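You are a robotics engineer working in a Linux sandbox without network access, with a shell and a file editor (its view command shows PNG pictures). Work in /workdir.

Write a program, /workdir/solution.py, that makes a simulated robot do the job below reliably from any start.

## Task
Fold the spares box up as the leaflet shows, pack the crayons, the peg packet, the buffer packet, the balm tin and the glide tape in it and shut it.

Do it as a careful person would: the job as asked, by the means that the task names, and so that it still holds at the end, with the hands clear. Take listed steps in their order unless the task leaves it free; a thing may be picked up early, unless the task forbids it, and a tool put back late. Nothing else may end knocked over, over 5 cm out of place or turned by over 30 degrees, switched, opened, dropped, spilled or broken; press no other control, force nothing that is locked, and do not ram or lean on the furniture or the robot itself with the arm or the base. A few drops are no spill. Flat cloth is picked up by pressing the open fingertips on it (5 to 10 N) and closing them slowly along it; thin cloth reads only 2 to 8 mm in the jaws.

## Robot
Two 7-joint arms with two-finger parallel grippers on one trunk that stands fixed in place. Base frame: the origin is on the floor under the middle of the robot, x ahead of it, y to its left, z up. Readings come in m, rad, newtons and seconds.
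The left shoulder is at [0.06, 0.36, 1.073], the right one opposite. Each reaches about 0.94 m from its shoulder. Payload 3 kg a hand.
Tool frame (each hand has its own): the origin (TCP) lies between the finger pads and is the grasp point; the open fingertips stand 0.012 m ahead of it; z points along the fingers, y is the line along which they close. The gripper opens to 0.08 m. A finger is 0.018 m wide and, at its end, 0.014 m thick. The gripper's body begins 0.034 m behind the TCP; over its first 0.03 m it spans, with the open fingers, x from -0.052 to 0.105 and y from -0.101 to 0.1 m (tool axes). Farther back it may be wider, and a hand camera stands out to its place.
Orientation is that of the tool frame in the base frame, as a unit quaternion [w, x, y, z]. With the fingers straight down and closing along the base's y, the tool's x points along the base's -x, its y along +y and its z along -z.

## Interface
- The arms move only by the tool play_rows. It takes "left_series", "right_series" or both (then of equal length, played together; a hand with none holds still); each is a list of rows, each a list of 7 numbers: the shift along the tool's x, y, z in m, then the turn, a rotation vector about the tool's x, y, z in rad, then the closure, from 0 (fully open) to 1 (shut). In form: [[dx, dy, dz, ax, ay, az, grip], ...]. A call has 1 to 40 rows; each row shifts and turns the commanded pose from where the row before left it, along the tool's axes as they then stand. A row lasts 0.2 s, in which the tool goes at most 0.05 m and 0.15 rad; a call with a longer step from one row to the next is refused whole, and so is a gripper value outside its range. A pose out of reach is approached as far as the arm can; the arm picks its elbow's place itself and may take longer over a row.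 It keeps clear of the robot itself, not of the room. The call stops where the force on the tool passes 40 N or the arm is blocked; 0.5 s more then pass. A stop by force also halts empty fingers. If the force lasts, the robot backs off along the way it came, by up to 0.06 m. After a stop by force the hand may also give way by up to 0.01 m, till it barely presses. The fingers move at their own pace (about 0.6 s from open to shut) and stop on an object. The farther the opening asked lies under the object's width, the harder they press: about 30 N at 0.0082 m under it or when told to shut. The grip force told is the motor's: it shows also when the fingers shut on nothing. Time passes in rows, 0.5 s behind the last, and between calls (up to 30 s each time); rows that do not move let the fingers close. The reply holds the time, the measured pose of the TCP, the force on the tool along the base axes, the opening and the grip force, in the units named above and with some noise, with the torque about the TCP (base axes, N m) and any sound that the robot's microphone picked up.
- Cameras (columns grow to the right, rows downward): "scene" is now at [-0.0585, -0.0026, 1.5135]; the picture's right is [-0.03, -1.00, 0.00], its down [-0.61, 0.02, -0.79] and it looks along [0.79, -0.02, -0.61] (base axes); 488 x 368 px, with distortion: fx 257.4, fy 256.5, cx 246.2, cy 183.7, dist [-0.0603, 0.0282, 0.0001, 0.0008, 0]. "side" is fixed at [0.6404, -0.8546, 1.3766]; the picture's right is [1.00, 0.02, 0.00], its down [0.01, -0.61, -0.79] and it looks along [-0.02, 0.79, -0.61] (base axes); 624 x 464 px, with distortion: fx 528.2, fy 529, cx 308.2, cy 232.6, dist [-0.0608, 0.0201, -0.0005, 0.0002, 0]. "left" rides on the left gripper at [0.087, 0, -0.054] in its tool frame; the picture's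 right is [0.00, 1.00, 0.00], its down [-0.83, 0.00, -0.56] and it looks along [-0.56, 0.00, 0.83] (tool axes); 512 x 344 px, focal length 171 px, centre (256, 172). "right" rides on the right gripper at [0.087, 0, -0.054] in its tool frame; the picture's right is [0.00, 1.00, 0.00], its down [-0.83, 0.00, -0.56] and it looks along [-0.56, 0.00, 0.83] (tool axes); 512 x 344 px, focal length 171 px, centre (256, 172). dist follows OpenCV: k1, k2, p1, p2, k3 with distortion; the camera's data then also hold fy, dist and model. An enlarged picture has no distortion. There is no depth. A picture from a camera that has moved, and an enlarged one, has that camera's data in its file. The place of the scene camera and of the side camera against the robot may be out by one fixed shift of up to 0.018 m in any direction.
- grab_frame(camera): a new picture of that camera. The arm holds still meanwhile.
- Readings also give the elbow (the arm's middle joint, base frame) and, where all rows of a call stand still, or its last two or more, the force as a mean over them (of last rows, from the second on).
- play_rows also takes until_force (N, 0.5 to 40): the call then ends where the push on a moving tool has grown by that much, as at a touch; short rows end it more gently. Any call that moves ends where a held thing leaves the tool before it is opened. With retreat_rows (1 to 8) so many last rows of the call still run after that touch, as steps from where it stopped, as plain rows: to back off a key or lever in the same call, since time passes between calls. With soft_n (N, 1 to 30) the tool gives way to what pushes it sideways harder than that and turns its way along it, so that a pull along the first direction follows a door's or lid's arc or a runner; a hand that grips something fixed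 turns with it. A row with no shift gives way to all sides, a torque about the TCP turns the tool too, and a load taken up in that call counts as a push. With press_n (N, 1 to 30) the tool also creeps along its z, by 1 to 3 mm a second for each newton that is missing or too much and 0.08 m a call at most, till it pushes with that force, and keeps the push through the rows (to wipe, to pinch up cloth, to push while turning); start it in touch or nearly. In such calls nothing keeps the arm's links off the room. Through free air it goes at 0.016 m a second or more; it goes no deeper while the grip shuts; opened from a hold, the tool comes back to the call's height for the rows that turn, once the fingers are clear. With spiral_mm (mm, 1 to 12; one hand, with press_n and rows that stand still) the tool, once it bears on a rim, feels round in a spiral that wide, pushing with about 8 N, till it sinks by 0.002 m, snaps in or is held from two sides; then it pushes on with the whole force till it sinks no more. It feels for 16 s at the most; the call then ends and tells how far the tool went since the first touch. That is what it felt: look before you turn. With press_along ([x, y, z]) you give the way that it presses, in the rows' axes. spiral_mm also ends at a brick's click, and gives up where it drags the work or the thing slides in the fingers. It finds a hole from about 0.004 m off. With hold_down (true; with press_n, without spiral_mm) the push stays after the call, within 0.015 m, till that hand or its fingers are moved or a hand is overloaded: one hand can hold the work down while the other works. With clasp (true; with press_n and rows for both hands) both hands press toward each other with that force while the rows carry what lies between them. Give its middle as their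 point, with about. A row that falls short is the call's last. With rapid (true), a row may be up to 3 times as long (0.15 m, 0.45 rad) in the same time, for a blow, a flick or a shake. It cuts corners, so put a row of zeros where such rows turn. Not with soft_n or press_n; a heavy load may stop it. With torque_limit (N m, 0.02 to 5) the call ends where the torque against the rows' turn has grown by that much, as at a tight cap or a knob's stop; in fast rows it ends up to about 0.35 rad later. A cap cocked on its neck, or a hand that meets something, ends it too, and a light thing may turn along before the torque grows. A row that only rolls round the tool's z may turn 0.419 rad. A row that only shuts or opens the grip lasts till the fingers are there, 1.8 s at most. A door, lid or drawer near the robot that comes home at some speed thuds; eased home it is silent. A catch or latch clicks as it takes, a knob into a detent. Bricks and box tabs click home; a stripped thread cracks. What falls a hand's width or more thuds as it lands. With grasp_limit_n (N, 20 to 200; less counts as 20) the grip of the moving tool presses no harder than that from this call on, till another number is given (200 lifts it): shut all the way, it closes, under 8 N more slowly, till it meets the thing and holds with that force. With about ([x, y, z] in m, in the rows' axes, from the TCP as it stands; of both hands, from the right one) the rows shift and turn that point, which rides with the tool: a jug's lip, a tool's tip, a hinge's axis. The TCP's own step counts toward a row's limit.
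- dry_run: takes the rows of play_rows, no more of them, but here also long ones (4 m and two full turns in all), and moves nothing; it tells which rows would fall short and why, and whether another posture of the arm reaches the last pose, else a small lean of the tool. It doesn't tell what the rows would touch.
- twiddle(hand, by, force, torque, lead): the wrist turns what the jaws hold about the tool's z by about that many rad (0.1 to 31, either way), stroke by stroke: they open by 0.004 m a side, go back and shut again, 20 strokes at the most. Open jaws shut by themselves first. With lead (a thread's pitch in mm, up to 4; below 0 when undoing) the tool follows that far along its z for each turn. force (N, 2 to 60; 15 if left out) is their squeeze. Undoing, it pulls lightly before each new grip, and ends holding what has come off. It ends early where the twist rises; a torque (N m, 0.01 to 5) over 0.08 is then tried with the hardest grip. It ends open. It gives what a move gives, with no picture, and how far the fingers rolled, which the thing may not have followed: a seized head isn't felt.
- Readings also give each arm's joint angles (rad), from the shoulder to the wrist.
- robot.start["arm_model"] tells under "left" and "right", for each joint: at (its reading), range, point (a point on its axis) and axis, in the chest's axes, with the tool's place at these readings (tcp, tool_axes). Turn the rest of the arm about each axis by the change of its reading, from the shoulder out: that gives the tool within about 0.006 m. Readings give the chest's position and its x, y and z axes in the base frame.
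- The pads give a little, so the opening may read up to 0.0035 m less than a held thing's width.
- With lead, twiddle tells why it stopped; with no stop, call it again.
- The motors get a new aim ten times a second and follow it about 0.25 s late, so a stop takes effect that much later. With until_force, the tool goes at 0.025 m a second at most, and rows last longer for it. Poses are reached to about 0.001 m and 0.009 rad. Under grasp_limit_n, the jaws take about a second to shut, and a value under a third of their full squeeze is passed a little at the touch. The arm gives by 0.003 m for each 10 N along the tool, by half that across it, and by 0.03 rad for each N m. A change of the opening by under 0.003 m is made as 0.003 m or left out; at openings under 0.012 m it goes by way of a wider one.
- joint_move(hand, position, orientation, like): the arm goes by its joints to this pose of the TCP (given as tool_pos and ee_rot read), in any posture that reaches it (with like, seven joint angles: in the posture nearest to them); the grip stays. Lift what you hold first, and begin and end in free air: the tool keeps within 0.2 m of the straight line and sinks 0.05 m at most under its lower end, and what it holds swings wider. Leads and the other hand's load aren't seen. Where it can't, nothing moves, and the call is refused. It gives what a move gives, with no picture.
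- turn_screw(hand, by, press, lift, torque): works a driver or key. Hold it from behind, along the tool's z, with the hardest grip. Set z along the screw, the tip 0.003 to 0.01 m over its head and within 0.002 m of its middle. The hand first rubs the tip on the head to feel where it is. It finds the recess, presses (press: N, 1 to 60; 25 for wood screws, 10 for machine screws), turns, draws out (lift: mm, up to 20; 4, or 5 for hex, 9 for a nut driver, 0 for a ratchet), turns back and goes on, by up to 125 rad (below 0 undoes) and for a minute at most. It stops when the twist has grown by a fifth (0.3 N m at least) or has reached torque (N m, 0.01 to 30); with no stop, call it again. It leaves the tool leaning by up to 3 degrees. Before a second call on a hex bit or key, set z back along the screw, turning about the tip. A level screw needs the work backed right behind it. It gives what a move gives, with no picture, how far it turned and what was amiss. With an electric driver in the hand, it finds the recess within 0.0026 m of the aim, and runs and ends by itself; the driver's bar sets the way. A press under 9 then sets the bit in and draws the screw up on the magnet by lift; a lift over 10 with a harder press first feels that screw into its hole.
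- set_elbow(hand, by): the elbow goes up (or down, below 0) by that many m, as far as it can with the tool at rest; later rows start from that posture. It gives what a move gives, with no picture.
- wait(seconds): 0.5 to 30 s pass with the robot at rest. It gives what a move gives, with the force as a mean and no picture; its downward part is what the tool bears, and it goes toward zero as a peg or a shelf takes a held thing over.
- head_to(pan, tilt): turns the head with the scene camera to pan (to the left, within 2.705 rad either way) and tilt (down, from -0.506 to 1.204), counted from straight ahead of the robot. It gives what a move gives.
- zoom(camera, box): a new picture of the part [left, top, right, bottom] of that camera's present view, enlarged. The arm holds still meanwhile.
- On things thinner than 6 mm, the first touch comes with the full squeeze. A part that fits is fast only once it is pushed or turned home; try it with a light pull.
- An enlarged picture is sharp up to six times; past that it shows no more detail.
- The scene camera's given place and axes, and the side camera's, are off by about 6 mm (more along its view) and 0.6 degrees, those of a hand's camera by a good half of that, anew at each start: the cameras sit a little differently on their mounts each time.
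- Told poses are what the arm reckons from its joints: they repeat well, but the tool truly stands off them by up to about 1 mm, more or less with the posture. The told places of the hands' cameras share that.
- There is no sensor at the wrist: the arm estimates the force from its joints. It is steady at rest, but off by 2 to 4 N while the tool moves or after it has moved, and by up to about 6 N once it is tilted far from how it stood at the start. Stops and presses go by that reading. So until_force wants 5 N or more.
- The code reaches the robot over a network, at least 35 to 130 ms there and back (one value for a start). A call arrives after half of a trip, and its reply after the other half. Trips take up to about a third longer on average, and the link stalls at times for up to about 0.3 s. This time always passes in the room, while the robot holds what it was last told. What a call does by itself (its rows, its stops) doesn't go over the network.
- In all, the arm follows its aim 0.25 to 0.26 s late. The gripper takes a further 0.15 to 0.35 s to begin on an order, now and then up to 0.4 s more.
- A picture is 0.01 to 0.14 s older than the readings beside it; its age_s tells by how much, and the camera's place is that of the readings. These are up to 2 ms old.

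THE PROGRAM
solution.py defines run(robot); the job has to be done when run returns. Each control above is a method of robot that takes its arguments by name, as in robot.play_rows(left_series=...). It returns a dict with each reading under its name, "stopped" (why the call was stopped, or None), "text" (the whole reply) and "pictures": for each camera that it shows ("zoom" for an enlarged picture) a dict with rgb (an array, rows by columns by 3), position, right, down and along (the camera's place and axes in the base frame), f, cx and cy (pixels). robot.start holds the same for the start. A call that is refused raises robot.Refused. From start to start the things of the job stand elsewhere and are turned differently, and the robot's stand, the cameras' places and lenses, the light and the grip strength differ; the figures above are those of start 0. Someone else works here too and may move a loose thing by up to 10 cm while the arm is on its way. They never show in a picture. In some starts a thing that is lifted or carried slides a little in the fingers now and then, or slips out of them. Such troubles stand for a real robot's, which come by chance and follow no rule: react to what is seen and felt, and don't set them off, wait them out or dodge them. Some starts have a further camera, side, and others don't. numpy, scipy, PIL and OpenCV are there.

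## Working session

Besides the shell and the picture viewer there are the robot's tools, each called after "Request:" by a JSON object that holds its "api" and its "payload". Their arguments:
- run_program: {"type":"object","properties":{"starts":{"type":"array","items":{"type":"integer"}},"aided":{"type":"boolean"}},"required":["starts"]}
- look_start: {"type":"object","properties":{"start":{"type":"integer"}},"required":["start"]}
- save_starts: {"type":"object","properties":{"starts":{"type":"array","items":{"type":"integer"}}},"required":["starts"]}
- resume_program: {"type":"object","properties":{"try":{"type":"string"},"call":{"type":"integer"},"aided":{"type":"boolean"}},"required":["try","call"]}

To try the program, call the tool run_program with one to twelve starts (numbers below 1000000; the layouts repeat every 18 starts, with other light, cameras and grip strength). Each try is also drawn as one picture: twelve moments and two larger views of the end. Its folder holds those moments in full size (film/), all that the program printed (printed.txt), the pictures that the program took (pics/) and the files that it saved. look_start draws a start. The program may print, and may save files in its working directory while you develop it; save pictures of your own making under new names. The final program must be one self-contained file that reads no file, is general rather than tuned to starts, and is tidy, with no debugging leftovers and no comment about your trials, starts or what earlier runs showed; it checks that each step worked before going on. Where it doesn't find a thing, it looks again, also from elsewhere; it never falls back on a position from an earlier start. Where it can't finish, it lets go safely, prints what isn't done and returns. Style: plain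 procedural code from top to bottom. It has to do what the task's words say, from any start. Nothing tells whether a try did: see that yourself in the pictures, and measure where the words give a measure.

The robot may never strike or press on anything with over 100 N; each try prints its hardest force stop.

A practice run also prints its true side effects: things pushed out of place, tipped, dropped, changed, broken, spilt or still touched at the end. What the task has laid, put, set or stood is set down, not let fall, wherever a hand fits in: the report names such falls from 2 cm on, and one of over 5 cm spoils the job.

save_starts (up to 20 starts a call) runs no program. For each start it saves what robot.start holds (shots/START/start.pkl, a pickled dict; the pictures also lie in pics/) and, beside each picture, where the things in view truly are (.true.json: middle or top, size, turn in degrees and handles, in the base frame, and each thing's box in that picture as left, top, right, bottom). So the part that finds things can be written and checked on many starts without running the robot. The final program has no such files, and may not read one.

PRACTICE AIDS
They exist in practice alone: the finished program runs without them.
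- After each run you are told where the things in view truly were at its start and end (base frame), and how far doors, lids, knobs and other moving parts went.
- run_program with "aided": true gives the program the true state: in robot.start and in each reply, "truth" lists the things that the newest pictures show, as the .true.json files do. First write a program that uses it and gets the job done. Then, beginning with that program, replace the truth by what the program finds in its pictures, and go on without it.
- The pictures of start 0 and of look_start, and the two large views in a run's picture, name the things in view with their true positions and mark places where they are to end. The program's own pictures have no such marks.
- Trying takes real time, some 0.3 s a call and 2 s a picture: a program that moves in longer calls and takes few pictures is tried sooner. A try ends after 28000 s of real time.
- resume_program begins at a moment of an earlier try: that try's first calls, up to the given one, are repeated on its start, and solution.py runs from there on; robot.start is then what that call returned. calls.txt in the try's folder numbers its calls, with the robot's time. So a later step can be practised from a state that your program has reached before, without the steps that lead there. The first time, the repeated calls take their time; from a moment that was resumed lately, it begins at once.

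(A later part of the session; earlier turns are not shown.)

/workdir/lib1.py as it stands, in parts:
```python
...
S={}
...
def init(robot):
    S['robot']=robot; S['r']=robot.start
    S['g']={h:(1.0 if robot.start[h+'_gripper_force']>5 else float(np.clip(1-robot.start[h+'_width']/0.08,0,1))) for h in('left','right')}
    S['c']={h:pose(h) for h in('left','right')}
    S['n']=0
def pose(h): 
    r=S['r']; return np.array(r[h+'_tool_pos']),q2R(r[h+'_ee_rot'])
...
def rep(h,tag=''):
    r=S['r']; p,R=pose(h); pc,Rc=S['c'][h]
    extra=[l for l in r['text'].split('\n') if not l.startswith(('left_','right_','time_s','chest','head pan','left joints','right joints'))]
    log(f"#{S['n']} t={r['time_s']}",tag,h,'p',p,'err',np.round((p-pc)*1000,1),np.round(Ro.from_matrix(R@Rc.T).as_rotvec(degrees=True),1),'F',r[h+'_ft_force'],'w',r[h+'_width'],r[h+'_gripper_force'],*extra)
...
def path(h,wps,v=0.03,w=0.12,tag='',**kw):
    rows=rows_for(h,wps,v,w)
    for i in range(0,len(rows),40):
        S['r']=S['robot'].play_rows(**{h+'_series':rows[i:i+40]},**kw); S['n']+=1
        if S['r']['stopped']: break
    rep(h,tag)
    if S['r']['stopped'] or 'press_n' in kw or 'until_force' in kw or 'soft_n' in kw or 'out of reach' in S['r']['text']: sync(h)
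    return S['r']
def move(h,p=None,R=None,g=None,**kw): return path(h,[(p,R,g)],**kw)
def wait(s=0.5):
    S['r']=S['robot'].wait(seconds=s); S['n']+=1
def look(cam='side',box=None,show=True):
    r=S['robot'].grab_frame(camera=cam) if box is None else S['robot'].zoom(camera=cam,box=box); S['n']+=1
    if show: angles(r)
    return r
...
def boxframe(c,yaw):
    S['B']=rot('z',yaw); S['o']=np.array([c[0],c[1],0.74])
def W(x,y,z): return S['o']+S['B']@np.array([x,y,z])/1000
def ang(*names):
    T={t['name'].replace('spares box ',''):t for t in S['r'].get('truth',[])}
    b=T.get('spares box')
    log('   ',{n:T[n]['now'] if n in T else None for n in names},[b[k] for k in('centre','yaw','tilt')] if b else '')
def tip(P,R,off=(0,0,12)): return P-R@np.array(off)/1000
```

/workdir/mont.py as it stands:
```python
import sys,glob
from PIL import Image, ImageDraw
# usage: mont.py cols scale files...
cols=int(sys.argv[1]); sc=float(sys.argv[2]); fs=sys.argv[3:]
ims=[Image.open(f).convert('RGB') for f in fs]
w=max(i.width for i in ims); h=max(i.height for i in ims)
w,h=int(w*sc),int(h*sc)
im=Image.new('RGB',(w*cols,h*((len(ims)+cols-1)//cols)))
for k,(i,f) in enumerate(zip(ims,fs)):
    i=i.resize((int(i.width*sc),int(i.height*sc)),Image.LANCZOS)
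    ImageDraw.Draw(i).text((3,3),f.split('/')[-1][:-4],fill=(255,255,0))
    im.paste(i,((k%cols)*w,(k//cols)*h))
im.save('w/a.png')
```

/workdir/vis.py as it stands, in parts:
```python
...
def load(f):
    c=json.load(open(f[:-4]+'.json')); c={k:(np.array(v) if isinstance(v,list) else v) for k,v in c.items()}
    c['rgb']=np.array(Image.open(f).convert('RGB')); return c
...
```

Request:
{"api": "run_program", "payload": {"starts": [2], "aided": true}}

```text
start 2: the program ran to its end; ended at 82 s after 34 calls; force stops 0; side effects: spares box is still touched; picture: runs/007_start2/film.png
truly, at the start (base frame, m): spares box middle [0.697, -0.125, 0.741], turned 2.0 degrees; crayons middle [0.639, 0.299, 0.749], turned 6.0 degrees; spares box inside top [0.697, -0.123, 0.743], turned 2.0 degrees; peg packet middle [0.811, 0.279, 0.75], turned -116.0 degrees; buffer packet middle [0.607, -0.393, 0.749], turned -69.0 degrees; balm tin middle [0.718, -0.372, 0.75], turned -72.0 degrees; glide tape middle [0.816, -0.428, 0.749], turned -102.0 degrees; spares box lid flap middle [0.688, 0.197, 0.741], turned to 0.0 degrees (shut 90.0, open 0.0); spares box lid middle [0.691, 0.094, 0.741], turned to 0.0 degrees (shut 90.0, open 0.0); spares box left lid wing middle [0.579, 0.094, 0.741], turned to 0.0 degrees (shut 90.0, open 0.0); spares box right lid wing middle [0.802, 0.101, 0.741], turned to 0.0 degrees (shut 90.0, open 0.0); spares box left front ear middle [0.578, -0.241, 0.741], turned to -0.0 degrees (shut 90.0, open 0.0); spares box back wall middle [0.694, -0.013, 0.741], turned to -0.0 degrees (shut 90.0, open 0.0); spares box left back ear middle [0.572, -0.017, 0.741], turned to 0.0 degrees (shut 90.0, open 0.0); spares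 box right back ear middle [0.816, -0.01, 0.741], turned to 0.0 degrees (shut 90.0, open 0.0); spares box inner wall middle [0.702, -0.294, 0.741], turned to -0.0 degrees (shut 90.0, open 0.0)
truly, at the end (base frame, m): spares box middle [0.64, -0.127, 0.741], turned 2.0 degrees; crayons middle [0.639, 0.299, 0.749], turned 6.0 degrees; spares box inside top [0.64, -0.125, 0.743], turned 2.0 degrees; peg packet middle [0.811, 0.279, 0.75], turned -116.0 degrees; buffer packet middle [0.607, -0.393, 0.749], turned -69.0 degrees; balm tin middle [0.718, -0.372, 0.75], turned -72.0 degrees; glide tape middle [0.816, -0.428, 0.749], turned -102.0 degrees; spares box back wall middle [0.636, -0.015, 0.741], turned to 0.0 degrees (shut 90.0, open 0.0); spares box left side middle [0.518, -0.131, 0.742], turned to 0.0 degrees (shut 90.0, open 0.0); spares box left back ear middle [0.514, -0.019, 0.742], turned to 0.0 degrees (shut 90.0, open 0.0); spares box right side middle [0.762, -0.123, 0.742], turned to 0.0 degrees (shut 90.0, open 0.0); spares box right back ear middle [0.758, -0.011, 0.742], turned to 0.0 degrees (shut 90.0, open 0.0); spares box front wall middle [0.643, -0.239, 0.742], turned to 0.0 degrees (shut 90.0, open 0.0); spares box lid middle [0.633, 0.092, 0.741], turned to -0.0 degrees (shut 90.0, open 0.0); spares box left front ear middle [0.521, -0.243, 0.742], turned to -0.0 degrees (shut 90.0, open 0.0); spares box wall top middle [0.644, -0.268, 0.742], turned to -0.0 degrees (shut 90.0, open 0.0)
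truly, parts that move: spares box lid flap turns from 90 (shut) to 0 (open) degrees: 0 at the start, 0 to 0 on the way, 0 at the end; spares box lid turns from 90 (shut) to 0 (open) degrees: 0 at the start, 0 to 0 on the way, -0 at the end; spares box left lid wing turns from 90 (shut) to 0 (open) degrees: 0 at the start, 0 to 0 on the way, 0 at the end; spares box right lid wing turns from 90 (shut) to 0 (open) degrees: 0 at the start, 0 to 0 on the way, 0 at the end; spares box left front ear turns from 90 (shut) to 0 (open) degrees: -0 at the start, -0 to -0 on the way, -0 at the end; spares box back wall turns from 90 (shut) to 0 (open) degrees: -0 at the start, -0 to -0 on the way, 0 at the end; spares box left back ear turns from 90 (shut) to 0 (open) degrees: 0 at the start, 0 to 0 on the way, 0 at the end; spares box right back ear turns from 90 (shut) to 0 (open) degrees: 0 at the start, 0 to 0 on the way, 0 at the end
```

```bash
cd /workdir; ./L; python3 mont.py 2 1 runs/007_start2/pics/*zoom.png
```

```text
runs/007_start2
#1 t=3.4 l p [ 0.6956 -0.0752 0.8397] err [ 0.1 -0.2 -0.3] [-0.1 0.1 0. ] F [-0.4, 1.6, 0.8] w 0.0 30.3
#2 t=4.6 l p [ 0.6955 -0.0755 0.7652] err [ 0. -0.5 0.2] [-0.2 0.1 -0.3] F [-0.9, 1.0, 1.6] w 0.0 30.4
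#3 t=6.5 l p [ 0.6962 -0.0752 0.7583] err [ 0.7 -0.2 4.3] [-0.2 -0. -0.1] F [-0.5, 1.8, 9.9] w 0.0 30.3
#4 t=8.5 l p [ 0.6332 -0.0761 0.7585] err [2.7 0.9 4.5] [-0.2 -0.3 -0. ] F [3.9, 2.4, 8.1] w 0.0 29.6
 {l side: 0.0} [[0.641, -0.126, 0.741], 2.0, 0]
 ANG {back wall: 0.0, l side: 0.0, l back ear: 0.0, r side: 0.0, r back ear: 0.0, front wall: 0.0, lid: -0.0, wall top: -0.0, l front ear: 0.0} [[0.641, -0.126, 0.741], 2.0, 0]
#6 t=11.4 r p [ 0.4622 -0.2097 0.8791] err [ 4.9 -47.3 52.2] [-0.3 14.9 -0.6] F [1.1, 1.3, 5.1] w 0.0181 0.1 r hand out of reach, approached as far as the arm can: row 7 (row 7: joint 6 at its end (1 is at the shoulder); short by 0.012 m and 0.052 rad)
#7 t=12.7 r p [ 0.4624 -0.21 0.8782] err [ 5.1 -47.6 156.3] [-0.3 14.9 -0.6] F [1.1, 1.6, 5.2] w 0.0 30.0 r hand out of reach, approached as far as the arm can: row 1 (row 1: joint 6 at its end (1 is at the shoulder); short by 0.026 m and 0.035 rad)
#8 t=13.6 r p [ 0.4634 -0.2076 0.8745] err [-36.7 -46.7 149.6] [ 0. 0. -0.1] F [-0.7, 1.9, 5.7] w 0.0 30.4 r hand out of reach, approached as far as the arm can: row 1 (row 1: joint 6 at its end (1 is at the shoulder); short by 0.024 m and 0.0 rad)
 ANG {back wall: 0.0, l side: 0.0, l back ear: 0.0, r side: 0.0, r back ear: 0.0, l front ear: 0.0, front wall: 0.0, lid: -0.0, wall top: -0.0} [[0.64, -0.126, 0.741], 2.0, 0]
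#11 t=16.2 r p [ 0.4639 -0.2057 0.8802] err [-32.5 -44.6 134.6] [-0. 0.1 -0. ] F [0.7, 2.3, 1.8] w 0.0 29.5
 {l side: 0.0, l front ear: 0.0, l back ear: 0.0} [[0.64, -0.126, 0.741], 2.0, 0]
#12 t=17.3 r p [ 0.4641 -0.2059 0.8802] err [-32.3 -44.8 134.6] [0. 0. 0.] F [0.4, 2.1, 1.8] w 0.0 30.6
#13 t=19.1 r p [ 0.4651 -0.206 0.8697] err [-31.8 -45. 136.2] [-0.5 0.5 -0. ] F [2.0, 1.4, 5.9] w 0.0 30.8
 {l side: 0.0, l front ear: 0.0, l back ear: 0.0} [[0.64, -0.126, 0.741], 2.0, 0]
#14 t=21.0 r p [ 0.466 -0.2056 0.8872] err [-31.7 -44.6 135.6] [-0.5 0.6 -0. ] F [-0.2, 2.4, 3.7] w 0.0 30.7
 {l side: 0.0, l front ear: 0.0, l back ear: 0.0} [[0.64, -0.126, 0.741], 2.0, 0]
#15 t=22.1 r p [ 0.4659 -0.2057 0.887 ] err [-31.8 -44.7 135.4] [-0.5 0.6 -0. ] F [-0.3, 2.3, 3.6] w 0.0 30.4
#16 t=23.9 r p [ 0.465 -0.2055 0.8696] err [-31.9 -44.5 136.1] [-0.5 0.5 -0. ] F [0.4, 2.9, 7.0] w 0.0 29.6
 {l side: 0.0, l front ear: 0.0, l back ear: 0.0} [[0.64, -0.126, 0.741], 2.0, 0]
#17 t=26.8 r p [ 0.471 -0.2054 0.8974] err [-32.4 -44.6 135. ] [-0.5 0.6 -0. ] F [0.6, 1.1, 3.9] w 0.0 30.1
 {l side: 0.0, l front ear: 0.0, l back ear: 0.0} [[0.64, -0.126, 0.741], 2.0, 0]
#18 t=27.9 r p [ 0.4711 -0.2056 0.8974] err [-32.3 -44.8 135. ] [-0.5 0.6 -0. ] F [0.6, 1.0, 4.0] w 0.0 30.5
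#19 t=30.7 r p [ 0.4652 -0.2057 0.8694] err [-31.7 -44.7 135.9] [-0.5 0.5 -0. ] F [0.5, 0.4, 7.8] w 0.0 30.3
 {l side: 0.0, l front ear: 0.0, l back ear: 0.0} [[0.64, -0.126, 0.741], 2.0, 0]
#20 t=34.1 r p [ 0.4798 -0.2051 0.9055] err [-32.5 -44.6 134.9] [-0.5 0.6 -0. ] F [-1.9, 2.1, 4.1] w 0.0 30.2
 {l side: 0.0, l front ear: 0.0, l back ear: 0.0} [[0.64, -0.127, 0.741], 2.0, 0]
 ANG {back wall: 0.0, l side: 0.0, l back ear: 0.0, r side: 0.0, r back ear: 0.0, front wall: 0.0, lid: -0.0, l front ear: 0.0, wall top: -0.0} [[0.64, -0.127, 0.741], 2.0, 0]
#22 t=35.4 r p [ 0.4806 -0.2053 0.9054] err [-31.7 -44.8 134.8] [-0.5 0.6 -0. ] F [-1.8, 1.6, 4.9] w 0.0 31.0
#23 t=38.3 r p [ 0.4641 -0.2053 0.881 ] err [-32.3 -44.2 135.4] [-0.5 0.6 -0. ] F [2.0, 3.2, 7.2] w 0.0 30.5
 {l side: 0.0, l front ear: 0.0, l back ear: 0.0} [[0.64, -0.127, 0.741], 2.0, 0]
#24 t=41.9 r p [ 0.4975 -0.2055 0.9113] err [-32.1 -45.6 135.3] [-0.5 0.6 -0. ] F [-0.6, 0.6, 4.8] w 0.0 30.6
 {l side: 0.0, l front ear: 0.0, l back ear: 0.0} [[0.64, -0.127, 0.741], 2.0, 0]
#25 t=43.0 r p [ 0.4974 -0.2056 0.9114] err [-32.2 -45.7 135.4] [-0.5 0.6 -0. ] F [-0.5, 0.5, 4.7] w 0.0 29.7
#26 t=45.9 r p [ 0.4713 -0.2056 0.8983] err [-32.1 -44.8 135.9] [-0.5 0.6 -0. ] F [1.3, 0.6, 5.3] w 0.0 29.9
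 {l side: 0.0, l front ear: 0.0, l back ear: 0.0} [[0.64, -0.127, 0.741], 2.0, 0]
#27 t=49.3 r p [ 0.5101 -0.2047 0.9102] err [-31.6 -45.2 135.8] [-0.5 0.6 -0. ] F [-2.8, 0.6, 5.4] w 0.0 30.3
 {l side: 0.0, l front ear: 0.0, l back ear: 0.0} [[0.64, -0.127, 0.741], 2.0, 0]
#28 t=50.4 r p [ 0.5099 -0.2046 0.9102] err [-31.8 -45.1 135.8] [-0.5 0.6 -0. ] F [-2.6, 0.6, 5.3] w 0.0 30.3
#29 t=53.4 r p [ 0.4807 -0.2053 0.9059] err [-31.6 -44.8 135.3] [-0.5 0.6 -0. ] F [0.9, -0.5, 4.6] w 0.0 29.9
 {l side: 0.0, l front ear: 0.0, l back ear: 0.0} [[0.64, -0.127, 0.741], 2.0, 0]
#30 t=56.8 r p [ 0.5207 -0.2047 0.9043] err [-31.8 -45.6 135.5] [-0.5 0.6 -0. ] F [-1.1, 0.7, 5.5] w 0.0 30.0
 {l side: 0.0, l front ear: -0.0, l back ear: 0.0} [[0.64, -0.127, 0.741], 2.0, 0]
#31 t=57.9 r p [ 0.5205 -0.2047 0.9042] err [-32. -45.6 135.4] [-0.5 0.6 -0. ] F [-1.2, 0.8, 5.5] w 0.0 29.6
#32 t=60.7 r p [ 0.4915 -0.2053 0.9105] err [-32.1 -45.2 135.3] [-0.5 0.5 -0. ] F [2.6, 0.8, 4.7] w 0.0 30.5
 {l side: 0.0, l front ear: -0.0, l back ear: 0.0} [[0.64, -0.127, 0.741], 2.0, 0]
 {l side: 0.0} [[0.64, -0.127, 0.741], 2.0, 0]
 ANG {back wall: 0.0, l side: 0.0, l back ear: 0.0, r side: 0.0, r back ear: 0.0, front wall: 0.0, lid: -0.0, l front ear: -0.0, wall top: -0.0} [[0.64, -0.127, 0.741], 2.0, 0]
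```

View /workdir/w/a.png

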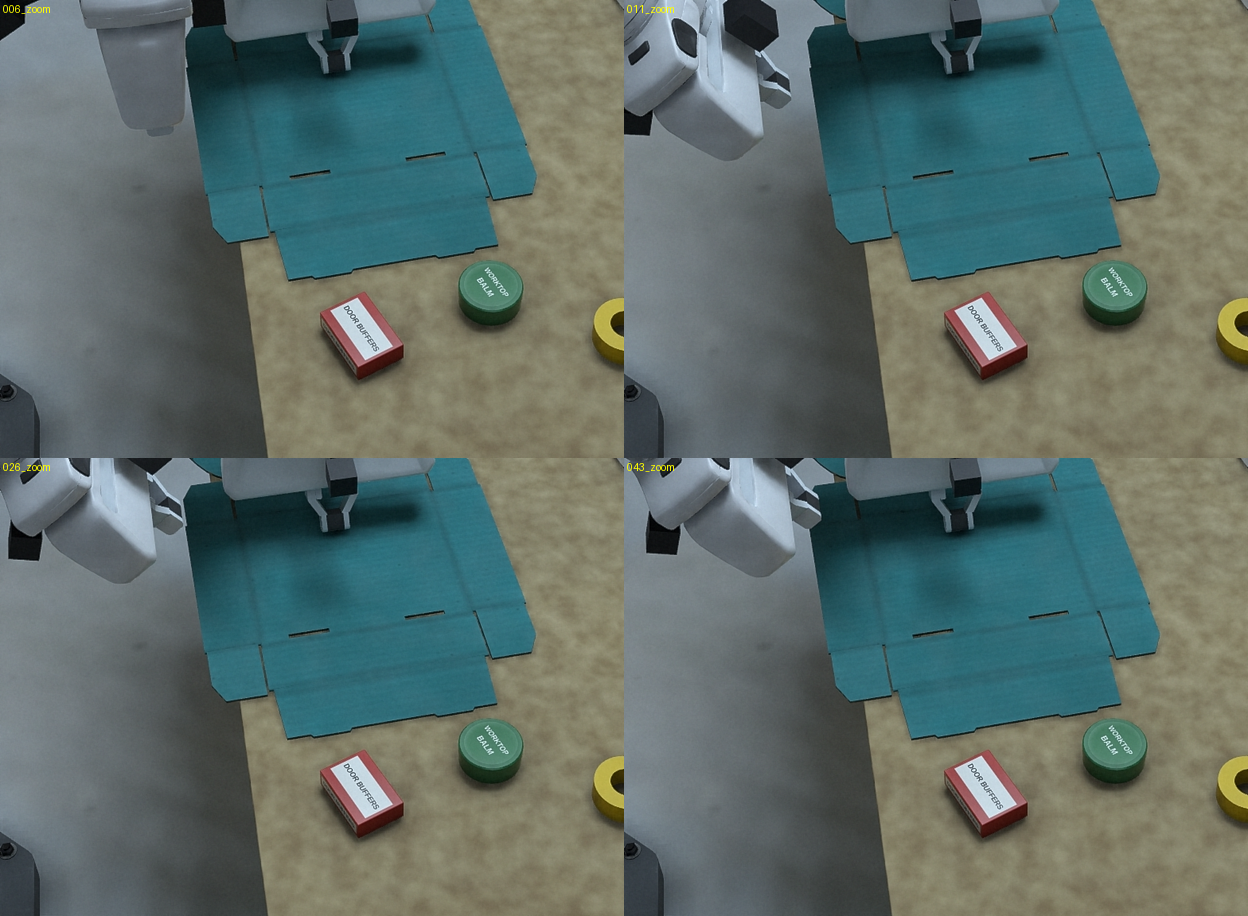

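```bash
cd /workdir; cat > kin.py <<'E'
import numpy as np, pickle
from scipy.spatial.transform import Rotation as Ro
np.set_printoptions(precision=3,suppress=True,linewidth=200)
ST=pickle.load(open('/workdir/shots/2/start.pkl','rb')); AM=ST['arm_model']
CH=np.array([0,0,1.073])
DOWN=np.diag([-1.,1,-1])
def rot(ax,deg):
    v={'x':[1,0,0],'y':[0,1,0],'z':[0,0,1]}[ax] if isinstance(ax,str) else ax
    v=np.array(v,float); return Ro.from_rotvec(v/np.linalg.norm(v)*np.radians(deg)).as_matrix()
def rod(a,t):
    K=np.array([[0,-a[2],a[1]],[a[2],0,-a[0]],[-a[1],a[0],0]]); return np.eye(3)+np.sin(t)*K+(1-np.cos(t))*K@K
M={h:{k:np.array(v,float) for k,v in AM[h].items()} for h in AM}
for h in M:
    M[h]['axis']/=np.linalg.norm(M[h]['axis'],axis=1)[:,None]
def fk(h,q):
    m=M[h]; R=np.eye(3); t=np.zeros(3); P=[];A=[]
    for i in range(7):
        P.append(R@m['point'][i]+t); A.append(R@m['axis'][i])
        Ri=rod(m['axis'][i],q[i]-m['at'][i]); t=R@(m['point'][i]-Ri@m['point'][i])+t; R=R@Ri
    p=R@m['tcp']+t
    P=np.array(P);A=np.array(A)
    J=np.vstack([np.cross(A,p-P).T,A.T])
    return p+CH,R@m['tool_axes'].T,J,P+CH
def ik(h,p,R,q0=None,it=100):
    m=M[h]; q=np.array(m['at'] if q0 is None else q0,float); lo,hi=m['range'].T
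    for k in range(it):
        pc,Rc,J,P=fk(h,q)
        e=np.r_[p-pc,0.3*Ro.from_matrix(R@Rc.T).as_rotvec()]
        if np.linalg.norm(e)<2e-4: break
        J=J*np.array([1,1,1,.3,.3,.3])[:,None]
        w=np.ones(7)
        for _ in range(2):
            Jw=J*w; dq=w*(Jw.T@np.linalg.solve(Jw@Jw.T+4e-4*np.eye(6),e))
            w=np.where(((q<=lo+1e-6)&(dq<0))|((q>=hi-1e-6)&(dq>0)),0,w)
        q=np.clip(q+dq*min(1,0.25/np.abs(dq).max()),lo,hi)
    return q,np.linalg.norm(e)
def tilt(az,t,yaw=0):
    "fingers lean by t deg toward azimuth az"
    a=np.radians(az); return rot([np.sin(a),-np.cos(a),0],t)@rot('z',yaw)@DOWN
if __name__=='__main__':
    for h,pts in (('right',[(0.5,-0.12,0.74),(0.65,-0.25,0.77),(0.65,-0.1,0.77),(0.8,-0.12,0.76)]),('left',[(0.5,-0.08,0.74),(0.65,0,0.77),(0.65,-0.15,0.77),(0.65,0.2,0.77),(0.8,-0.05,0.76)])):
        for p in pts:
            out=[]
            for az in range(0,360,45):
                q=None;last=None
                for t in range(0,95,5):
                    q,e=ik(h,np.array(p),tilt(az,t),q,40)
                    if e<1e-3: last=t; first=t if 'f%d'%az not in locals() else first
                    elif last is not None: break
                out.append((az,last))
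            print(h,p,out)
E
python3 kin.py
```

```text
right (0.5, -0.12, 0.74) [(0, 35), (45, 30), (90, 90), (135, 90), (180, 85), (225, 80), (270, 90), (315, 90)]
right (0.65, -0.25, 0.77) [(0, 40), (45, 80), (90, 90), (135, 80), (180, 50), (225, 60), (270, 90), (315, 90)]
right (0.65, -0.1, 0.77) [(0, 70), (45, 50), (90, 90), (135, 80), (180, 40), (225, 40), (270, 75), (315, 90)]
right (0.8, -0.12, 0.76) [(0, 75), (45, 65), (90, 90), (135, 10), (180, 5), (225, 5), (270, 15), (315, 90)]
left (0.5, -0.08, 0.74) [(0, 70), (45, 90), (90, 55), (135, 45), (180, 60), (225, 90), (270, 90), (315, 40)]
left (0.65, 0, 0.77) [(0, 80), (45, 90), (90, 45), (135, 30), (180, 30), (225, 70), (270, 90), (315, 50)]
left (0.65, -0.15, 0.77) [(0, 70), (45, 55), (90, 5), (135, 5), (180, 5), (225, 35), (270, 90), (315, 55)]
left (0.65, 0.2, 0.77) [(0, 40), (45, 90), (90, 90), (135, 55), (180, 50), (225, 80), (270, 90), (315, 80)]
left (0.8, -0.05, 0.76) [(0, 20), (45, None), (90, None), (135, None), (180, None), (225, None), (270, None), (315, 20)]
```

```bash
cd /workdir; python3 - <<'E'
s=open('lib1.py').read()
s=s.replace("""    if S['r']['stopped'] or 'press_n'""","""    if 'out of reach' in S['r']['text'] and np.linalg.norm(pose(h)[0]-S['c'][h][0])>0.02: raise SystemExit('reach')
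    if S['r']['stopped'] or 'press_n'""")
s+='''
def tilt(az,t,yaw=0):
    a=np.radians(az); return rot([np.sin(a),-np.cos(a),0],t)@rot('z',yaw)@DOWN
'''
open('lib1.py','w').write(s)
E
cat lib1.py > solution.py; cat >> solution.py <<'E'
def run(robot):
    init(robot); boxframe([0.697,-0.125],1.75); B=S['B']
    RR=B@tilt(90,25,-90)
    move('right',W(0,-30,100),RR,1)
    move('right',W(0,-30,25))
    move('right',W(0,-30,13),v=0.002)
    move('right',W(-75,-30,13),v=0.01); ang('left side')
    b=[t for t in S['r']['truth'] if t['name']=='spares box'][0]
    boxframe(b['centre'],b['yaw']); B=S['B']
    RL=B@tilt(0,50)
    move('left',tip(W(-175,50,120),RL),RL,1)
    move('left',tip(W(-175,50,-25),RL))
    def P(th,r=38):
        t=np.radians(th); return W(-96-r*np.cos(t)-1.5*np.sin(t),50,1.5+r*np.sin(t)-1.5*np.cos(t))
    def Q(th,r=38): return tip(P(th,r),RL,(-9,0,12))
    move('left',Q(-25))
    look('side',[150,200,400,386])
    for th in (10,20,40,60,90,110,130):
        path('left',[(Q(a),None,None) for a in np.linspace(max(-10,th-50),th,6)],v=0.004); ang('left side','left front ear','left back ear')
        if th==60: look('side',[150,200,400,386])
        path('left',[(Q(a),None,None) for a in np.linspace(th,max(-10,th-50),6)],v=0.004); ang('left side','left front ear','left back ear')
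    wait(20); ang('left side')
    look('side',[150,200,400,386])
E
```

```text
(no output)
```

Request:
{"api": "run_program", "payload": {"starts": [2], "aided": true}}

```text
start 2: the program ran to its end; ended at 76 s after 25 calls; force stops 0; side effects: spares box is still touched; picture: runs/008_start2/film.png
truly, at the start (base frame, m): spares box middle [0.697, -0.125, 0.741], turned 2.0 degrees; crayons middle [0.639, 0.299, 0.749], turned 6.0 degrees; spares box inside top [0.697, -0.123, 0.743], turned 2.0 degrees; peg packet middle [0.811, 0.279, 0.75], turned -116.0 degrees; buffer packet middle [0.607, -0.393, 0.749], turned -69.0 degrees; balm tin middle [0.718, -0.372, 0.75], turned -72.0 degrees; glide tape middle [0.816, -0.428, 0.749], turned -102.0 degrees; spares box lid flap middle [0.688, 0.197, 0.741], turned to 0.0 degrees (shut 90.0, open 0.0); spares box lid middle [0.691, 0.094, 0.741], turned to 0.0 degrees (shut 90.0, open 0.0); spares box left lid wing middle [0.579, 0.094, 0.741], turned to 0.0 degrees (shut 90.0, open 0.0); spares box right lid wing middle [0.802, 0.101, 0.741], turned to 0.0 degrees (shut 90.0, open 0.0); spares box left front ear middle [0.578, -0.241, 0.741], turned to -0.0 degrees (shut 90.0, open 0.0); spares box back wall middle [0.694, -0.013, 0.741], turned to -0.0 degrees (shut 90.0, open 0.0); spares box left back ear middle [0.572, -0.017, 0.741], turned to 0.0 degrees (shut 90.0, open 0.0); spares box right back ear middle [0.816, -0.01, 0.741], turned to 0.0 degrees (shut 90.0, open 0.0); spares box inner wall middle [0.702, -0.294, 0.741], turned to -0.0 degrees (shut 90.0, open 0.0)
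truly, at the end (base frame, m): spares box middle [0.658, -0.141, 0.741], turned -17.0 degrees; crayons middle [0.639, 0.299, 0.749], turned 6.0 degrees; spares box inside top [0.658, -0.14, 0.743], turned -17.0 degrees; peg packet middle [0.811, 0.279, 0.75], turned -116.0 degrees; buffer packet middle [0.607, -0.393, 0.749], turned -69.0 degrees; balm tin middle [0.718, -0.372, 0.75], turned -72.0 degrees; glide tape middle [0.816, -0.428, 0.749], turned -102.0 degrees; spares box left side middle [0.548, -0.107, 0.759], turned to 41.8 degrees (shut 90.0, open 0.0); spares box front wall middle [0.624, -0.249, 0.742], turned to 0.0 degrees (shut 90.0, open 0.0); spares box left back ear middle [0.581, 0.0, 0.759], turned to 0.0 degrees (shut 90.0, open 0.0); spares box wall top middle [0.616, -0.276, 0.742], turned to 0.0 degrees (shut 90.0, open 0.0); spares box left front ear middle [0.514, -0.214, 0.759], turned to 0.0 degrees (shut 90.0, open 0.0); spares box back wall middle [0.691, -0.034, 0.741], turned to 0.0 degrees (shut 90.0, open 0.0); spares box inner wall middle [0.607, -0.303, 0.742], turned to 0.0 degrees (shut 90.0, open 0.0); spares box right side middle [0.775, -0.178, 0.742], turned to 0.2 degrees (shut 90.0, open 0.0); spares box right front ear middle [0.741, -0.285, 0.742], turned to 0.3 degrees (shut 90.0, open 0.0)
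truly, parts that move: spares box lid flap turns from 90 (shut) to 0 (open) degrees: 0 at the start, 0 to 0 on the way, 0 at the end; spares box lid turns from 90 (shut) to 0 (open) degrees: 0 at the start, 0 to 0 on the way, 0 at the end; spares box left lid wing turns from 90 (shut) to 0 (open) degrees: 0 at the start, 0 to 0 on the way, 0 at the end; spares box right lid wing turns from 90 (shut) to 0 (open) degrees: 0 at the start, 0 to 0 on the way, 0 at the end; spares box left front ear turns from 90 (shut) to 0 (open) degrees: -0 at the start, -0 to -0 on the way, 0 at the end; spares box back wall turns from 90 (shut) to 0 (open) degrees: -0 at the start, -0.5 to -0 on the way, 0 at the end; spares box left back ear turns from 90 (shut) to 0 (open) degrees: 0 at the start, 0 to 0 on the way, 0 at the end; spares box right back ear turns from 90 (shut) to 0 (open) degrees: 0 at the start, 0 to 0 on the way, 0 at the end
```

```bash
cd /workdir; ./L; python3 mont.py 3 0.8 runs/008_start2/pics/*zoom.png
```

```text
runs/008_start2
#1 t=3.4 r p [ 0.6978 -0.1549 0.8399] err [-0.1 0.1 -0.1] [ 0.2 0.2 -0.2] F [1.0, 1.1, 1.7] w 0.0 30.3
#2 t=4.6 r p [ 0.6977 -0.1546 0.7649] err [-0.2 0.4 -0.1] [ 0.1 0.1 -0.2] F [-1.1, -0.1, 2.6] w 0.0 30.0
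#3 t=6.5 r p [ 0.6984 -0.1546 0.7579] err [0.5 0.4 4.9] [ 0.1 -0.1 -0.1] F [-4.9, -0.5, 12.7] w 0.0 30.5
#4 t=8.7 r p [ 0.6253 -0.1574 0.7579] err [ 2.3 -0.1 4.9] [ 0.1 -0.4 -0.2] F [7.5, 1.7, 7.8] w 0.0 29.9
 {l side: 0.0} [[0.633, -0.128, 0.741], -4.0, 0]
#5 t=13.6 l p [ 0.4529 -0.0644 0.8678] err [0.2 0.9 0.1] [0. 0. 0.1] F [-0.2, 2.2, 1.1] w 0.0 30.4
#6 t=15.2 l p [ 0.4525 -0.0649 0.7231] err [-0.2 0.4 0.4] [ 0.1 0. -0. ] F [0.3, 0.8, 1.4] w 0.0 30.4
#7 t=16.2 l p [ 0.4919 -0.0686 0.725 ] err [-0.2 -0.6 0.1] [ 0.1 0. -0. ] F [-0.7, 0.8, 0.8] w 0.0 30.7
 ANG {l side: 0.1, l back ear: 0.0, front wall: 0.0, wall top: 0.0, r side: 0.0, inner wall: -0.0, back wall: 0.0, l front ear: 0.0, r front ear: 0.0} [[0.632, -0.128, 0.741], -4.0, 0]
#9 t=18.6 l p [ 0.4878 -0.0677 0.7474] err [-0.4 0.1 -0. ] [ 0.1 0. -0. ] F [0.0, 2.3, -5.7] w 0.0 30.4
 {l side: 17.8, l front ear: 0.0, l back ear: 0.0} [[0.632, -0.128, 0.742], -4.0, 0]
#10 t=20.4 l p [ 0.4875 -0.0682 0.7355] err [-1.2 -0.4 1.3] [-0.1 0.1 -0.2] F [-2.3, 0.5, 0.6] w 0.0 30.1
 {l side: 6.4, l front ear: 0.0, l back ear: 0.0} [[0.633, -0.129, 0.741], -4.0, 0]
#11 t=22.3 l p [ 0.4898 -0.0673 0.7534] err [ 0.2 0.6 -0.5] [ 0.1 0. -0. ] F [-0.3, 0.9, -5.0] w 0.0 30.4
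 {l side: 24.0, l front ear: 0.0, l back ear: 0.0} [[0.633, -0.128, 0.742], -4.0, 0]
#12 t=24.1 l p [ 0.4882 -0.0677 0.7348] err [-0.5 0.1 0.6] [ 0.1 0.1 -0. ] F [-0.2, 0.1, 1.3] w 0.0 30.2
 {l side: 8.4, l front ear: 0.0, l back ear: 0.0} [[0.633, -0.128, 0.741], -4.0, 0]
#13 t=26.9 l p [ 0.4954 -0.0681 0.7651] err [-0.4 0.2 -0.5] [ 0.1 0. -0. ] F [-1.6, 2.2, -4.3] w 0.0 30.0
 {l side: 39.0, l front ear: 0.0, l back ear: 0.0} [[0.633, -0.128, 0.742], -4.0, 0]
#14 t=29.8 l p [ 0.4883 -0.068 0.7347] err [-0.4 -0.2 0.5] [ 0. 0. -0.2] F [0.0, 1.8, 1.4] w 0.0 30.2
 {l side: 16.6, l front ear: 0.0, l back ear: 0.0} [[0.633, -0.128, 0.741], -4.0, 0]
#15 t=33.2 l p [ 0.5043 -0.0694 0.7735] err [-1.2 -0.4 -1. ] [ 0.1 0.2 -0.3] F [-5.2, 2.1, -3.0] w 0.0 30.1
 {l side: 53.7, l front ear: 0.0, l back ear: 0.0} [[0.635, -0.128, 0.742], -6.0, 0]
 ANG {l side: 53.9, l back ear: 0.0, front wall: 0.5, wall top: -0.0, r side: 0.2, l front ear: 0.0, inner wall: -0.0, back wall: -0.1, r front ear: 0.4} [[0.635, -0.128, 0.742], -6.0, 0]
#17 t=36.1 l p [ 0.488 -0.068 0.748] err [-0.2 -0.2 0.6] [ 0. 0. -0.2] F [-0.1, 0.9, 1.4] w 0.0 30.5
 {l side: 25.0, l front ear: 0.0, l back ear: 0.0} [[0.634, -0.128, 0.741], -6.0, 0]
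#18 t=39.8 l p [ 0.5222 -0.0714 0.7814] err [-2.1 -1.1 1.1] [-0. 0.2 -0.3] F [-5.0, 3.5, -1.0] w 0.0 29.7
 {l side: 76.4, l front ear: 0.0, l back ear: 0.0} [[0.638, -0.129, 0.741], -9.0, 0]
#19 t=42.6 l p [ 0.4963 -0.0681 0.7668] err [0.5 0.2 1.2] [ 0. 0. -0.2] F [0.9, 1.7, 1.6] w 0.0 30.0
 {l side: 36.7, l front ear: 0.0, l back ear: 0.0} [[0.637, -0.129, 0.741], -9.0, 0]
#20 t=46.1 l p [ 0.5351 -0.0708 0.7802] err [-2.2 0.4 1.7] [ 0.1 0. -0.3] F [-5.4, 2.9, 1.4] w 0.0 29.5
 {l side: 80.8, l front ear: 0.0, l back ear: 0.0} [[0.644, -0.133, 0.741], -12.0, 0]
#21 t=48.9 l p [ 0.5056 -0.0684 0.7748] err [0.1 0.6 0.3] [ 0.1 0. -0. ] F [1.7, 1.5, 0.6] w 0.0 30.1
 {l side: 43.9, l front ear: 0.0, l back ear: 0.0} [[0.644, -0.133, 0.741], -12.0, 0]
#22 t=52.4 l p [ 0.5478 -0.0719 0.7735] err [-1.2 0.1 1.1] [ 0. 0. -0.2] F [-4.6, 2.6, 1.9] w 0.0 29.8
 {l side: 70.7, l front ear: 0.0, l back ear: 0.0} [[0.658, -0.142, 0.741], -17.0, 0]
#23 t=55.2 l p [ 0.5168 -0.0699 0.7805] err [-0.9 -0.1 1. ] [ 0. 0. -0.2] F [1.6, 0.9, 0.9] w 0.0 29.9
 {l side: 41.9, l front ear: 0.0, l back ear: 0.0} [[0.658, -0.142, 0.741], -17.0, 0]
 {l side: 41.8} [[0.658, -0.141, 0.741], -17.0, 0]
 ANG {l side: 41.8, front wall: 0.0, l back ear: 0.0, wall top: 0.0, l front ear: 0.0, back wall: 0.0, inner wall: 0.0, r side: 0.2, r front ear: 0.3} [[0.658, -0.141, 0.741], -17.0, 0]
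```

View /workdir/w/a.png

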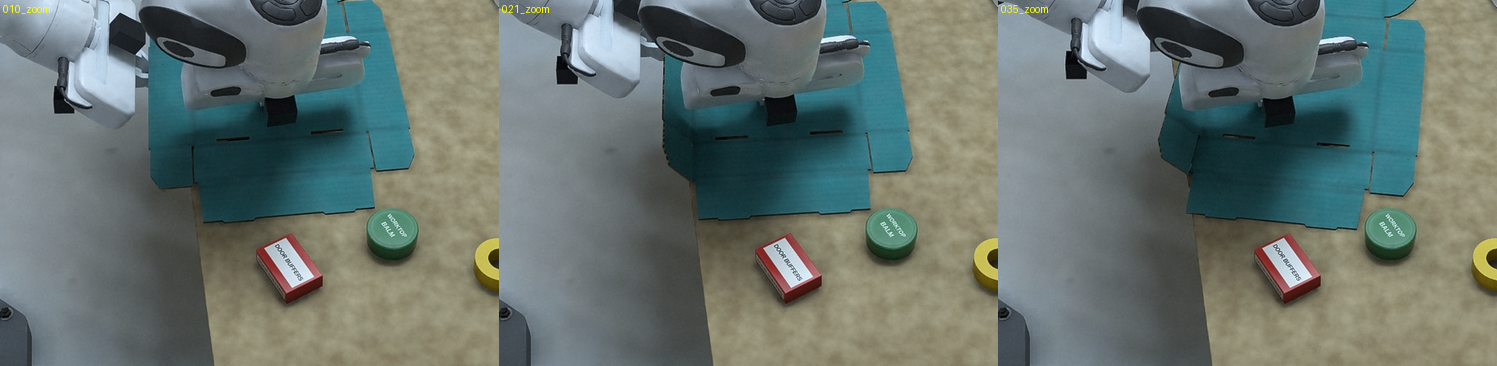

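```bash
cd /workdir; cat lib1.py > solution.py; cat >> solution.py <<'E'
def run(robot):
    init(robot); boxframe([0.697,-0.125],1.75); B=S['B']
    RL=B@tilt(270,25,90)
    move('left',W(20,10,100),RL,1)
    move('left',W(20,10,25))
    move('left',W(20,10,8),v=0.002)
    RR=B@tilt(0,0)
    move('right',W(-165,0,100),RR,1)
    move('right',W(-165,0,20))
    move('right',W(-165,0,12.5)); ang('left side')
    move('right',W(-151,0,12.5),v=0.001); rep('left'); ang('left side')
    for th in (2,4,6,10,20,30):
        t=np.radians(th)
        move('right',W(-96-9-46*np.cos(t),0,12.5+52*np.sin(t)),v=0.002); ang('left side')
    look('side',[190,200,400,356])
E
```

```text
(no output)
```

Request:
{"api": "run_program", "payload": {"starts": [2], "aided": true}}

```text
start 2: the program crashed; ended at 11 s after 5 calls; force stops 0; side effects: spares box is still touched; picture: runs/009_start2/film.png
truly, at the start (base frame, m): spares box middle [0.697, -0.125, 0.741], turned 2.0 degrees; crayons middle [0.639, 0.299, 0.749], turned 6.0 degrees; spares box inside top [0.697, -0.123, 0.743], turned 2.0 degrees; peg packet middle [0.811, 0.279, 0.75], turned -116.0 degrees; buffer packet middle [0.607, -0.393, 0.749], turned -69.0 degrees; balm tin middle [0.718, -0.372, 0.75], turned -72.0 degrees; glide tape middle [0.816, -0.428, 0.749], turned -102.0 degrees; spares box lid flap middle [0.688, 0.197, 0.741], turned to 0.0 degrees (shut 90.0, open 0.0); spares box lid middle [0.691, 0.094, 0.741], turned to 0.0 degrees (shut 90.0, open 0.0); spares box left lid wing middle [0.579, 0.094, 0.741], turned to 0.0 degrees (shut 90.0, open 0.0); spares box right lid wing middle [0.802, 0.101, 0.741], turned to 0.0 degrees (shut 90.0, open 0.0); spares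 box left front ear middle [0.578, -0.241, 0.741], turned to -0.0 degrees (shut 90.0, open 0.0); spares box back wall middle [0.694, -0.013, 0.741], turned to -0.0 degrees (shut 90.0, open 0.0); spares box left back ear middle [0.572, -0.017, 0.741], turned to 0.0 degrees (shut 90.0, open 0.0); spares box right back ear middle [0.816, -0.01, 0.741], turned to 0.0 degrees (shut 90.0, open 0.0); spares box inner wall middle [0.702, -0.294, 0.741], turned to -0.0 degrees (shut 90.0, open 0.0)
truly, at the end (base frame, m): spares box middle [0.698, -0.125, 0.741], turned 2.0 degrees; crayons middle [0.639, 0.299, 0.749], turned 6.0 degrees; spares box inside top [0.698, -0.124, 0.743], turned 2.0 degrees; peg packet middle [0.811, 0.279, 0.75], turned -116.0 degrees; buffer packet middle [0.607, -0.393, 0.749], turned -69.0 degrees; balm tin middle [0.718, -0.372, 0.75], turned -72.0 degrees; glide tape middle [0.816, -0.428, 0.749], turned -102.0 degrees; spares box right side middle [0.82, -0.122, 0.742], turned to 0.0 degrees (shut 90.0, open 0.0); spares box back wall middle [0.695, -0.013, 0.742], turned to 0.0 degrees (shut 90.0, open 0.0); spares box left side middle [0.576, -0.129, 0.742], turned to 0.0 degrees (shut 90.0, open 0.0); spares box front wall middle [0.701, -0.238, 0.742], turned to 0.0 degrees (shut 90.0, open 0.0); spares box right back ear middle [0.817, -0.01, 0.742], turned to 0.0 degrees (shut 90.0, open 0.0); spares box left front ear middle [0.579, -0.241, 0.742], turned to 0.0 degrees (shut 90.0, open 0.0); spares box wall top middle [0.702, -0.267, 0.742], turned to -0.0 degrees (shut 90.0, open 0.0); spares box right front ear middle [0.823, -0.234, 0.742], turned to 0.0 degrees (shut 90.0, open 0.0); spares box left back ear middle [0.573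, -0.017, 0.742], turned to 0.0 degrees (shut 90.0, open 0.0)
truly, parts that move: spares box lid flap turns from 90 (shut) to 0 (open) degrees: 0 at the start, 0 to 0 on the way, 0 at the end; spares box lid turns from 90 (shut) to 0 (open) degrees: 0 at the start, 0 to 0 on the way, 0 at the end; spares box left lid wing turns from 90 (shut) to 0 (open) degrees: 0 at the start, 0 to 0 on the way, 0 at the end; spares box right lid wing turns from 90 (shut) to 0 (open) degrees: 0 at the start, 0 to 0 on the way, 0 at the end; spares box left front ear turns from 90 (shut) to 0 (open) degrees: -0 at the start, -0 to -0 on the way, 0 at the end; spares box back wall turns from 90 (shut) to 0 (open) degrees: -0 at the start, -0 to -0 on the way, 0 at the end; spares box left back ear turns from 90 (shut) to 0 (open) degrees: 0 at the start, 0 to 0 on the way, 0 at the end; spares box right back ear turns from 90 (shut) to 0 (open) degrees: 0 at the start, 0 to 0 on the way, 0 at the end
reach
```

```bash
cd /workdir; ./L
```

```text
runs/009_start2
#1 t=3.5 l p [ 0.7162 -0.1144 0.8393] err [-0.5 -0. -0.7] [ 0. 0.1 -0. ] F [-0.8, 1.4, 1.0] w 0.0 30.3
#2 t=4.7 l p [ 0.7165 -0.1141 0.7643] err [-0.2 0.3 -0.7] [ 0. 0.1 -0. ] F [-1.0, 1.2, 1.9] w 0.0 30.4
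#3 t=7.2 l p [ 0.7171 -0.1143 0.7583] err [ 0.4 0.1 10.3] [-0.1 -0.2 0. ] F [-5.5, 4.8, 18.3] w 0.0 30.4
#4 t=9.8 r p [ 0.5293 -0.1395 0.8479] err [-2.8 -9.5 7.9] [ 0. 0. -0.3] F [0.4, -0.4, 1.5] w 0.0 30.0 r hand out of reach, approached as far as the arm can: row 10 (row 10: the arm would meet the other arm; short by 0.013 m and 0.0 rad)
#5 t=10.6 r p [ 0.5295 -0.1386 0.8395] err [-2.6 -8.6 79.5] [ 0.1 0. -0. ] F [1.1, 1.3, 1.5] w 0.0 29.8 r hand out of reach, approached as far as the arm can: row 1 (row 1: the arm would meet the other arm; short by 0.021 m and 0.0 rad)
```

```bash
cd /workdir; cat >> lib1.py <<'E'
def jawpose(O,u,d,lam,w,press,sgn,z0=2.6):
    """O crease point on table (world), u outward unit; inner finger's back corner d mm inside the crease."""
    l=np.radians(lam); Z=np.array([0,0,1.])
    zt=np.sin(l)*u-np.cos(l)*Z; n=np.cos(l)*u+np.sin(l)*Z
    y=sgn*n; R=np.stack([np.cross(y,zt),y,zt],1)
    p=O+(-d*u+(z0-press)*Z+(w/2+14)*n-12*zt)/1000
    return p,R,1-w/80
E
cat lib1.py > solution.py; cat >> solution.py <<'E'
def run(robot):
    init(robot); boxframe([0.697,-0.125],1.75); B=S['B']
    move('left',[0.55,0.35,1.05])
    O=W(-96,0,0); u=-B[:,0]; h='right'
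    J=lambda lam,w,press=10,d=38: jawpose(O,u,d,lam,w,press,1)
    path(h,[J(0,80,-60)]); path(h,[J(0,80,-5)]); path(h,[J(0,80,10)],v=0.003); ang('left side')
    look('right',[100,150,412,344])
    for lam,w in ((0,76),(0,72),(4,72),(8,69),(14,69),(20,66),(28,66),(28,55),(28,45),(28,35),(28,25),(28,45),(28,20),(28,45),(28,15),(28,45),(28,10),(28,45)):
        path(h,[J(lam,w)],v=0.003,w=0.03); ang('left side')
        if w in (55,10): look('right',[100,150,412,344],show=False)
    path(h,[J(28,45,-5)],v=0.003); ang('left side')
E
```

```text
(no output)
```

Request:
{"api": "run_program", "payload": {"starts": [2], "aided": true}}

```text
start 2: the program ran to its end; ended at 35 s after 26 calls; force stops 2, the hardest at 51 N; side effects: spares box is still touched; picture: runs/010_start2/film.png
truly, at the start (base frame, m): spares box middle [0.697, -0.125, 0.741], turned 2.0 degrees; crayons middle [0.639, 0.299, 0.749], turned 6.0 degrees; spares box inside top [0.697, -0.123, 0.743], turned 2.0 degrees; peg packet middle [0.811, 0.279, 0.75], turned -116.0 degrees; buffer packet middle [0.607, -0.393, 0.749], turned -69.0 degrees; balm tin middle [0.718, -0.372, 0.75], turned -72.0 degrees; glide tape middle [0.816, -0.428, 0.749], turned -102.0 degrees; spares box lid flap middle [0.688, 0.197, 0.741], turned to 0.0 degrees (shut 90.0, open 0.0); spares box lid middle [0.691, 0.094, 0.741], turned to 0.0 degrees (shut 90.0, open 0.0); spares box left lid wing middle [0.579, 0.094, 0.741], turned to 0.0 degrees (shut 90.0, open 0.0); spares box right lid wing middle [0.802, 0.101, 0.741], turned to 0.0 degrees (shut 90.0, open 0.0); spares box left front ear middle [0.578, -0.241, 0.741], turned to -0.0 degrees (shut 90.0, open 0.0); spares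 box back wall middle [0.694, -0.013, 0.741], turned to -0.0 degrees (shut 90.0, open 0.0); spares box left back ear middle [0.572, -0.017, 0.741], turned to 0.0 degrees (shut 90.0, open 0.0); spares box right back ear middle [0.816, -0.01, 0.741], turned to 0.0 degrees (shut 90.0, open 0.0); spares box inner wall middle [0.702, -0.294, 0.741], turned to -0.0 degrees (shut 90.0, open 0.0)
truly, at the end (base frame, m): spares box middle [0.707, -0.124, 0.741], turned 1.0 degrees; crayons middle [0.639, 0.299, 0.749], turned 6.0 degrees; spares box inside top [0.707, -0.122, 0.743], turned 1.0 degrees; peg packet middle [0.811, 0.279, 0.75], turned -116.0 degrees; buffer packet middle [0.607, -0.393, 0.749], turned -69.0 degrees; balm tin middle [0.718, -0.372, 0.75], turned -72.0 degrees; glide tape middle [0.816, -0.428, 0.749], turned -102.0 degrees; spares box left side middle [0.585, -0.126, 0.742], turned to 1.2 degrees (shut 90.0, open 0.0); spares box left front ear middle [0.587, -0.239, 0.742], turned to 0.0 degrees (shut 90.0, open 0.0); spares box left back ear middle [0.583, -0.015, 0.742], turned to 0.0 degrees (shut 90.0, open 0.0); spares box front wall middle [0.709, -0.236, 0.742], turned to 0.1 degrees (shut 90.0, open 0.0); spares box back wall middle [0.705, -0.012, 0.741], turned to -0.0 degrees (shut 90.0, open 0.0); spares box wall top middle [0.71, -0.265, 0.742], turned to -0.0 degrees (shut 90.0, open 0.0); spares box inner wall middle [0.71, -0.294, 0.742], turned to -0.0 degrees (shut 90.0, open 0.0); spares box right side middle [0.829, -0.122, 0.742], turned to 0.0 degrees (shut 90.0, open 0.0); spares box left lid wing middle [0.591, 0.096, 0.742], turned to 0.0 degrees (shut 90.0, open 0.0)
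truly, parts that move: spares box lid flap turns from 90 (shut) to 0 (open) degrees: 0 at the start, 0 to 0 on the way, 0 at the end; spares box lid turns from 90 (shut) to 0 (open) degrees: 0 at the start, 0 to 0 on the way, 0 at the end; spares box left lid wing turns from 90 (shut) to 0 (open) degrees: 0 at the start, 0 to 0 on the way, 0 at the end; spares box right lid wing turns from 90 (shut) to 0 (open) degrees: 0 at the start, 0 to 0 on the way, 0 at the end; spares box left front ear turns from 90 (shut) to 0 (open) degrees: -0 at the start, -0 to -0 on the way, 0 at the end; spares box back wall turns from 90 (shut) to 0 (open) degrees: -0 at the start, -0 to 0.1 on the way, -0 at the end; spares box left back ear turns from 90 (shut) to 0 (open) degrees: 0 at the start, 0 to 0 on the way, 0 at the end; spares box right back ear turns from 90 (shut) to 0 (open) degrees: 0 at the start, 0 to 0 on the way, 0 at the end
```

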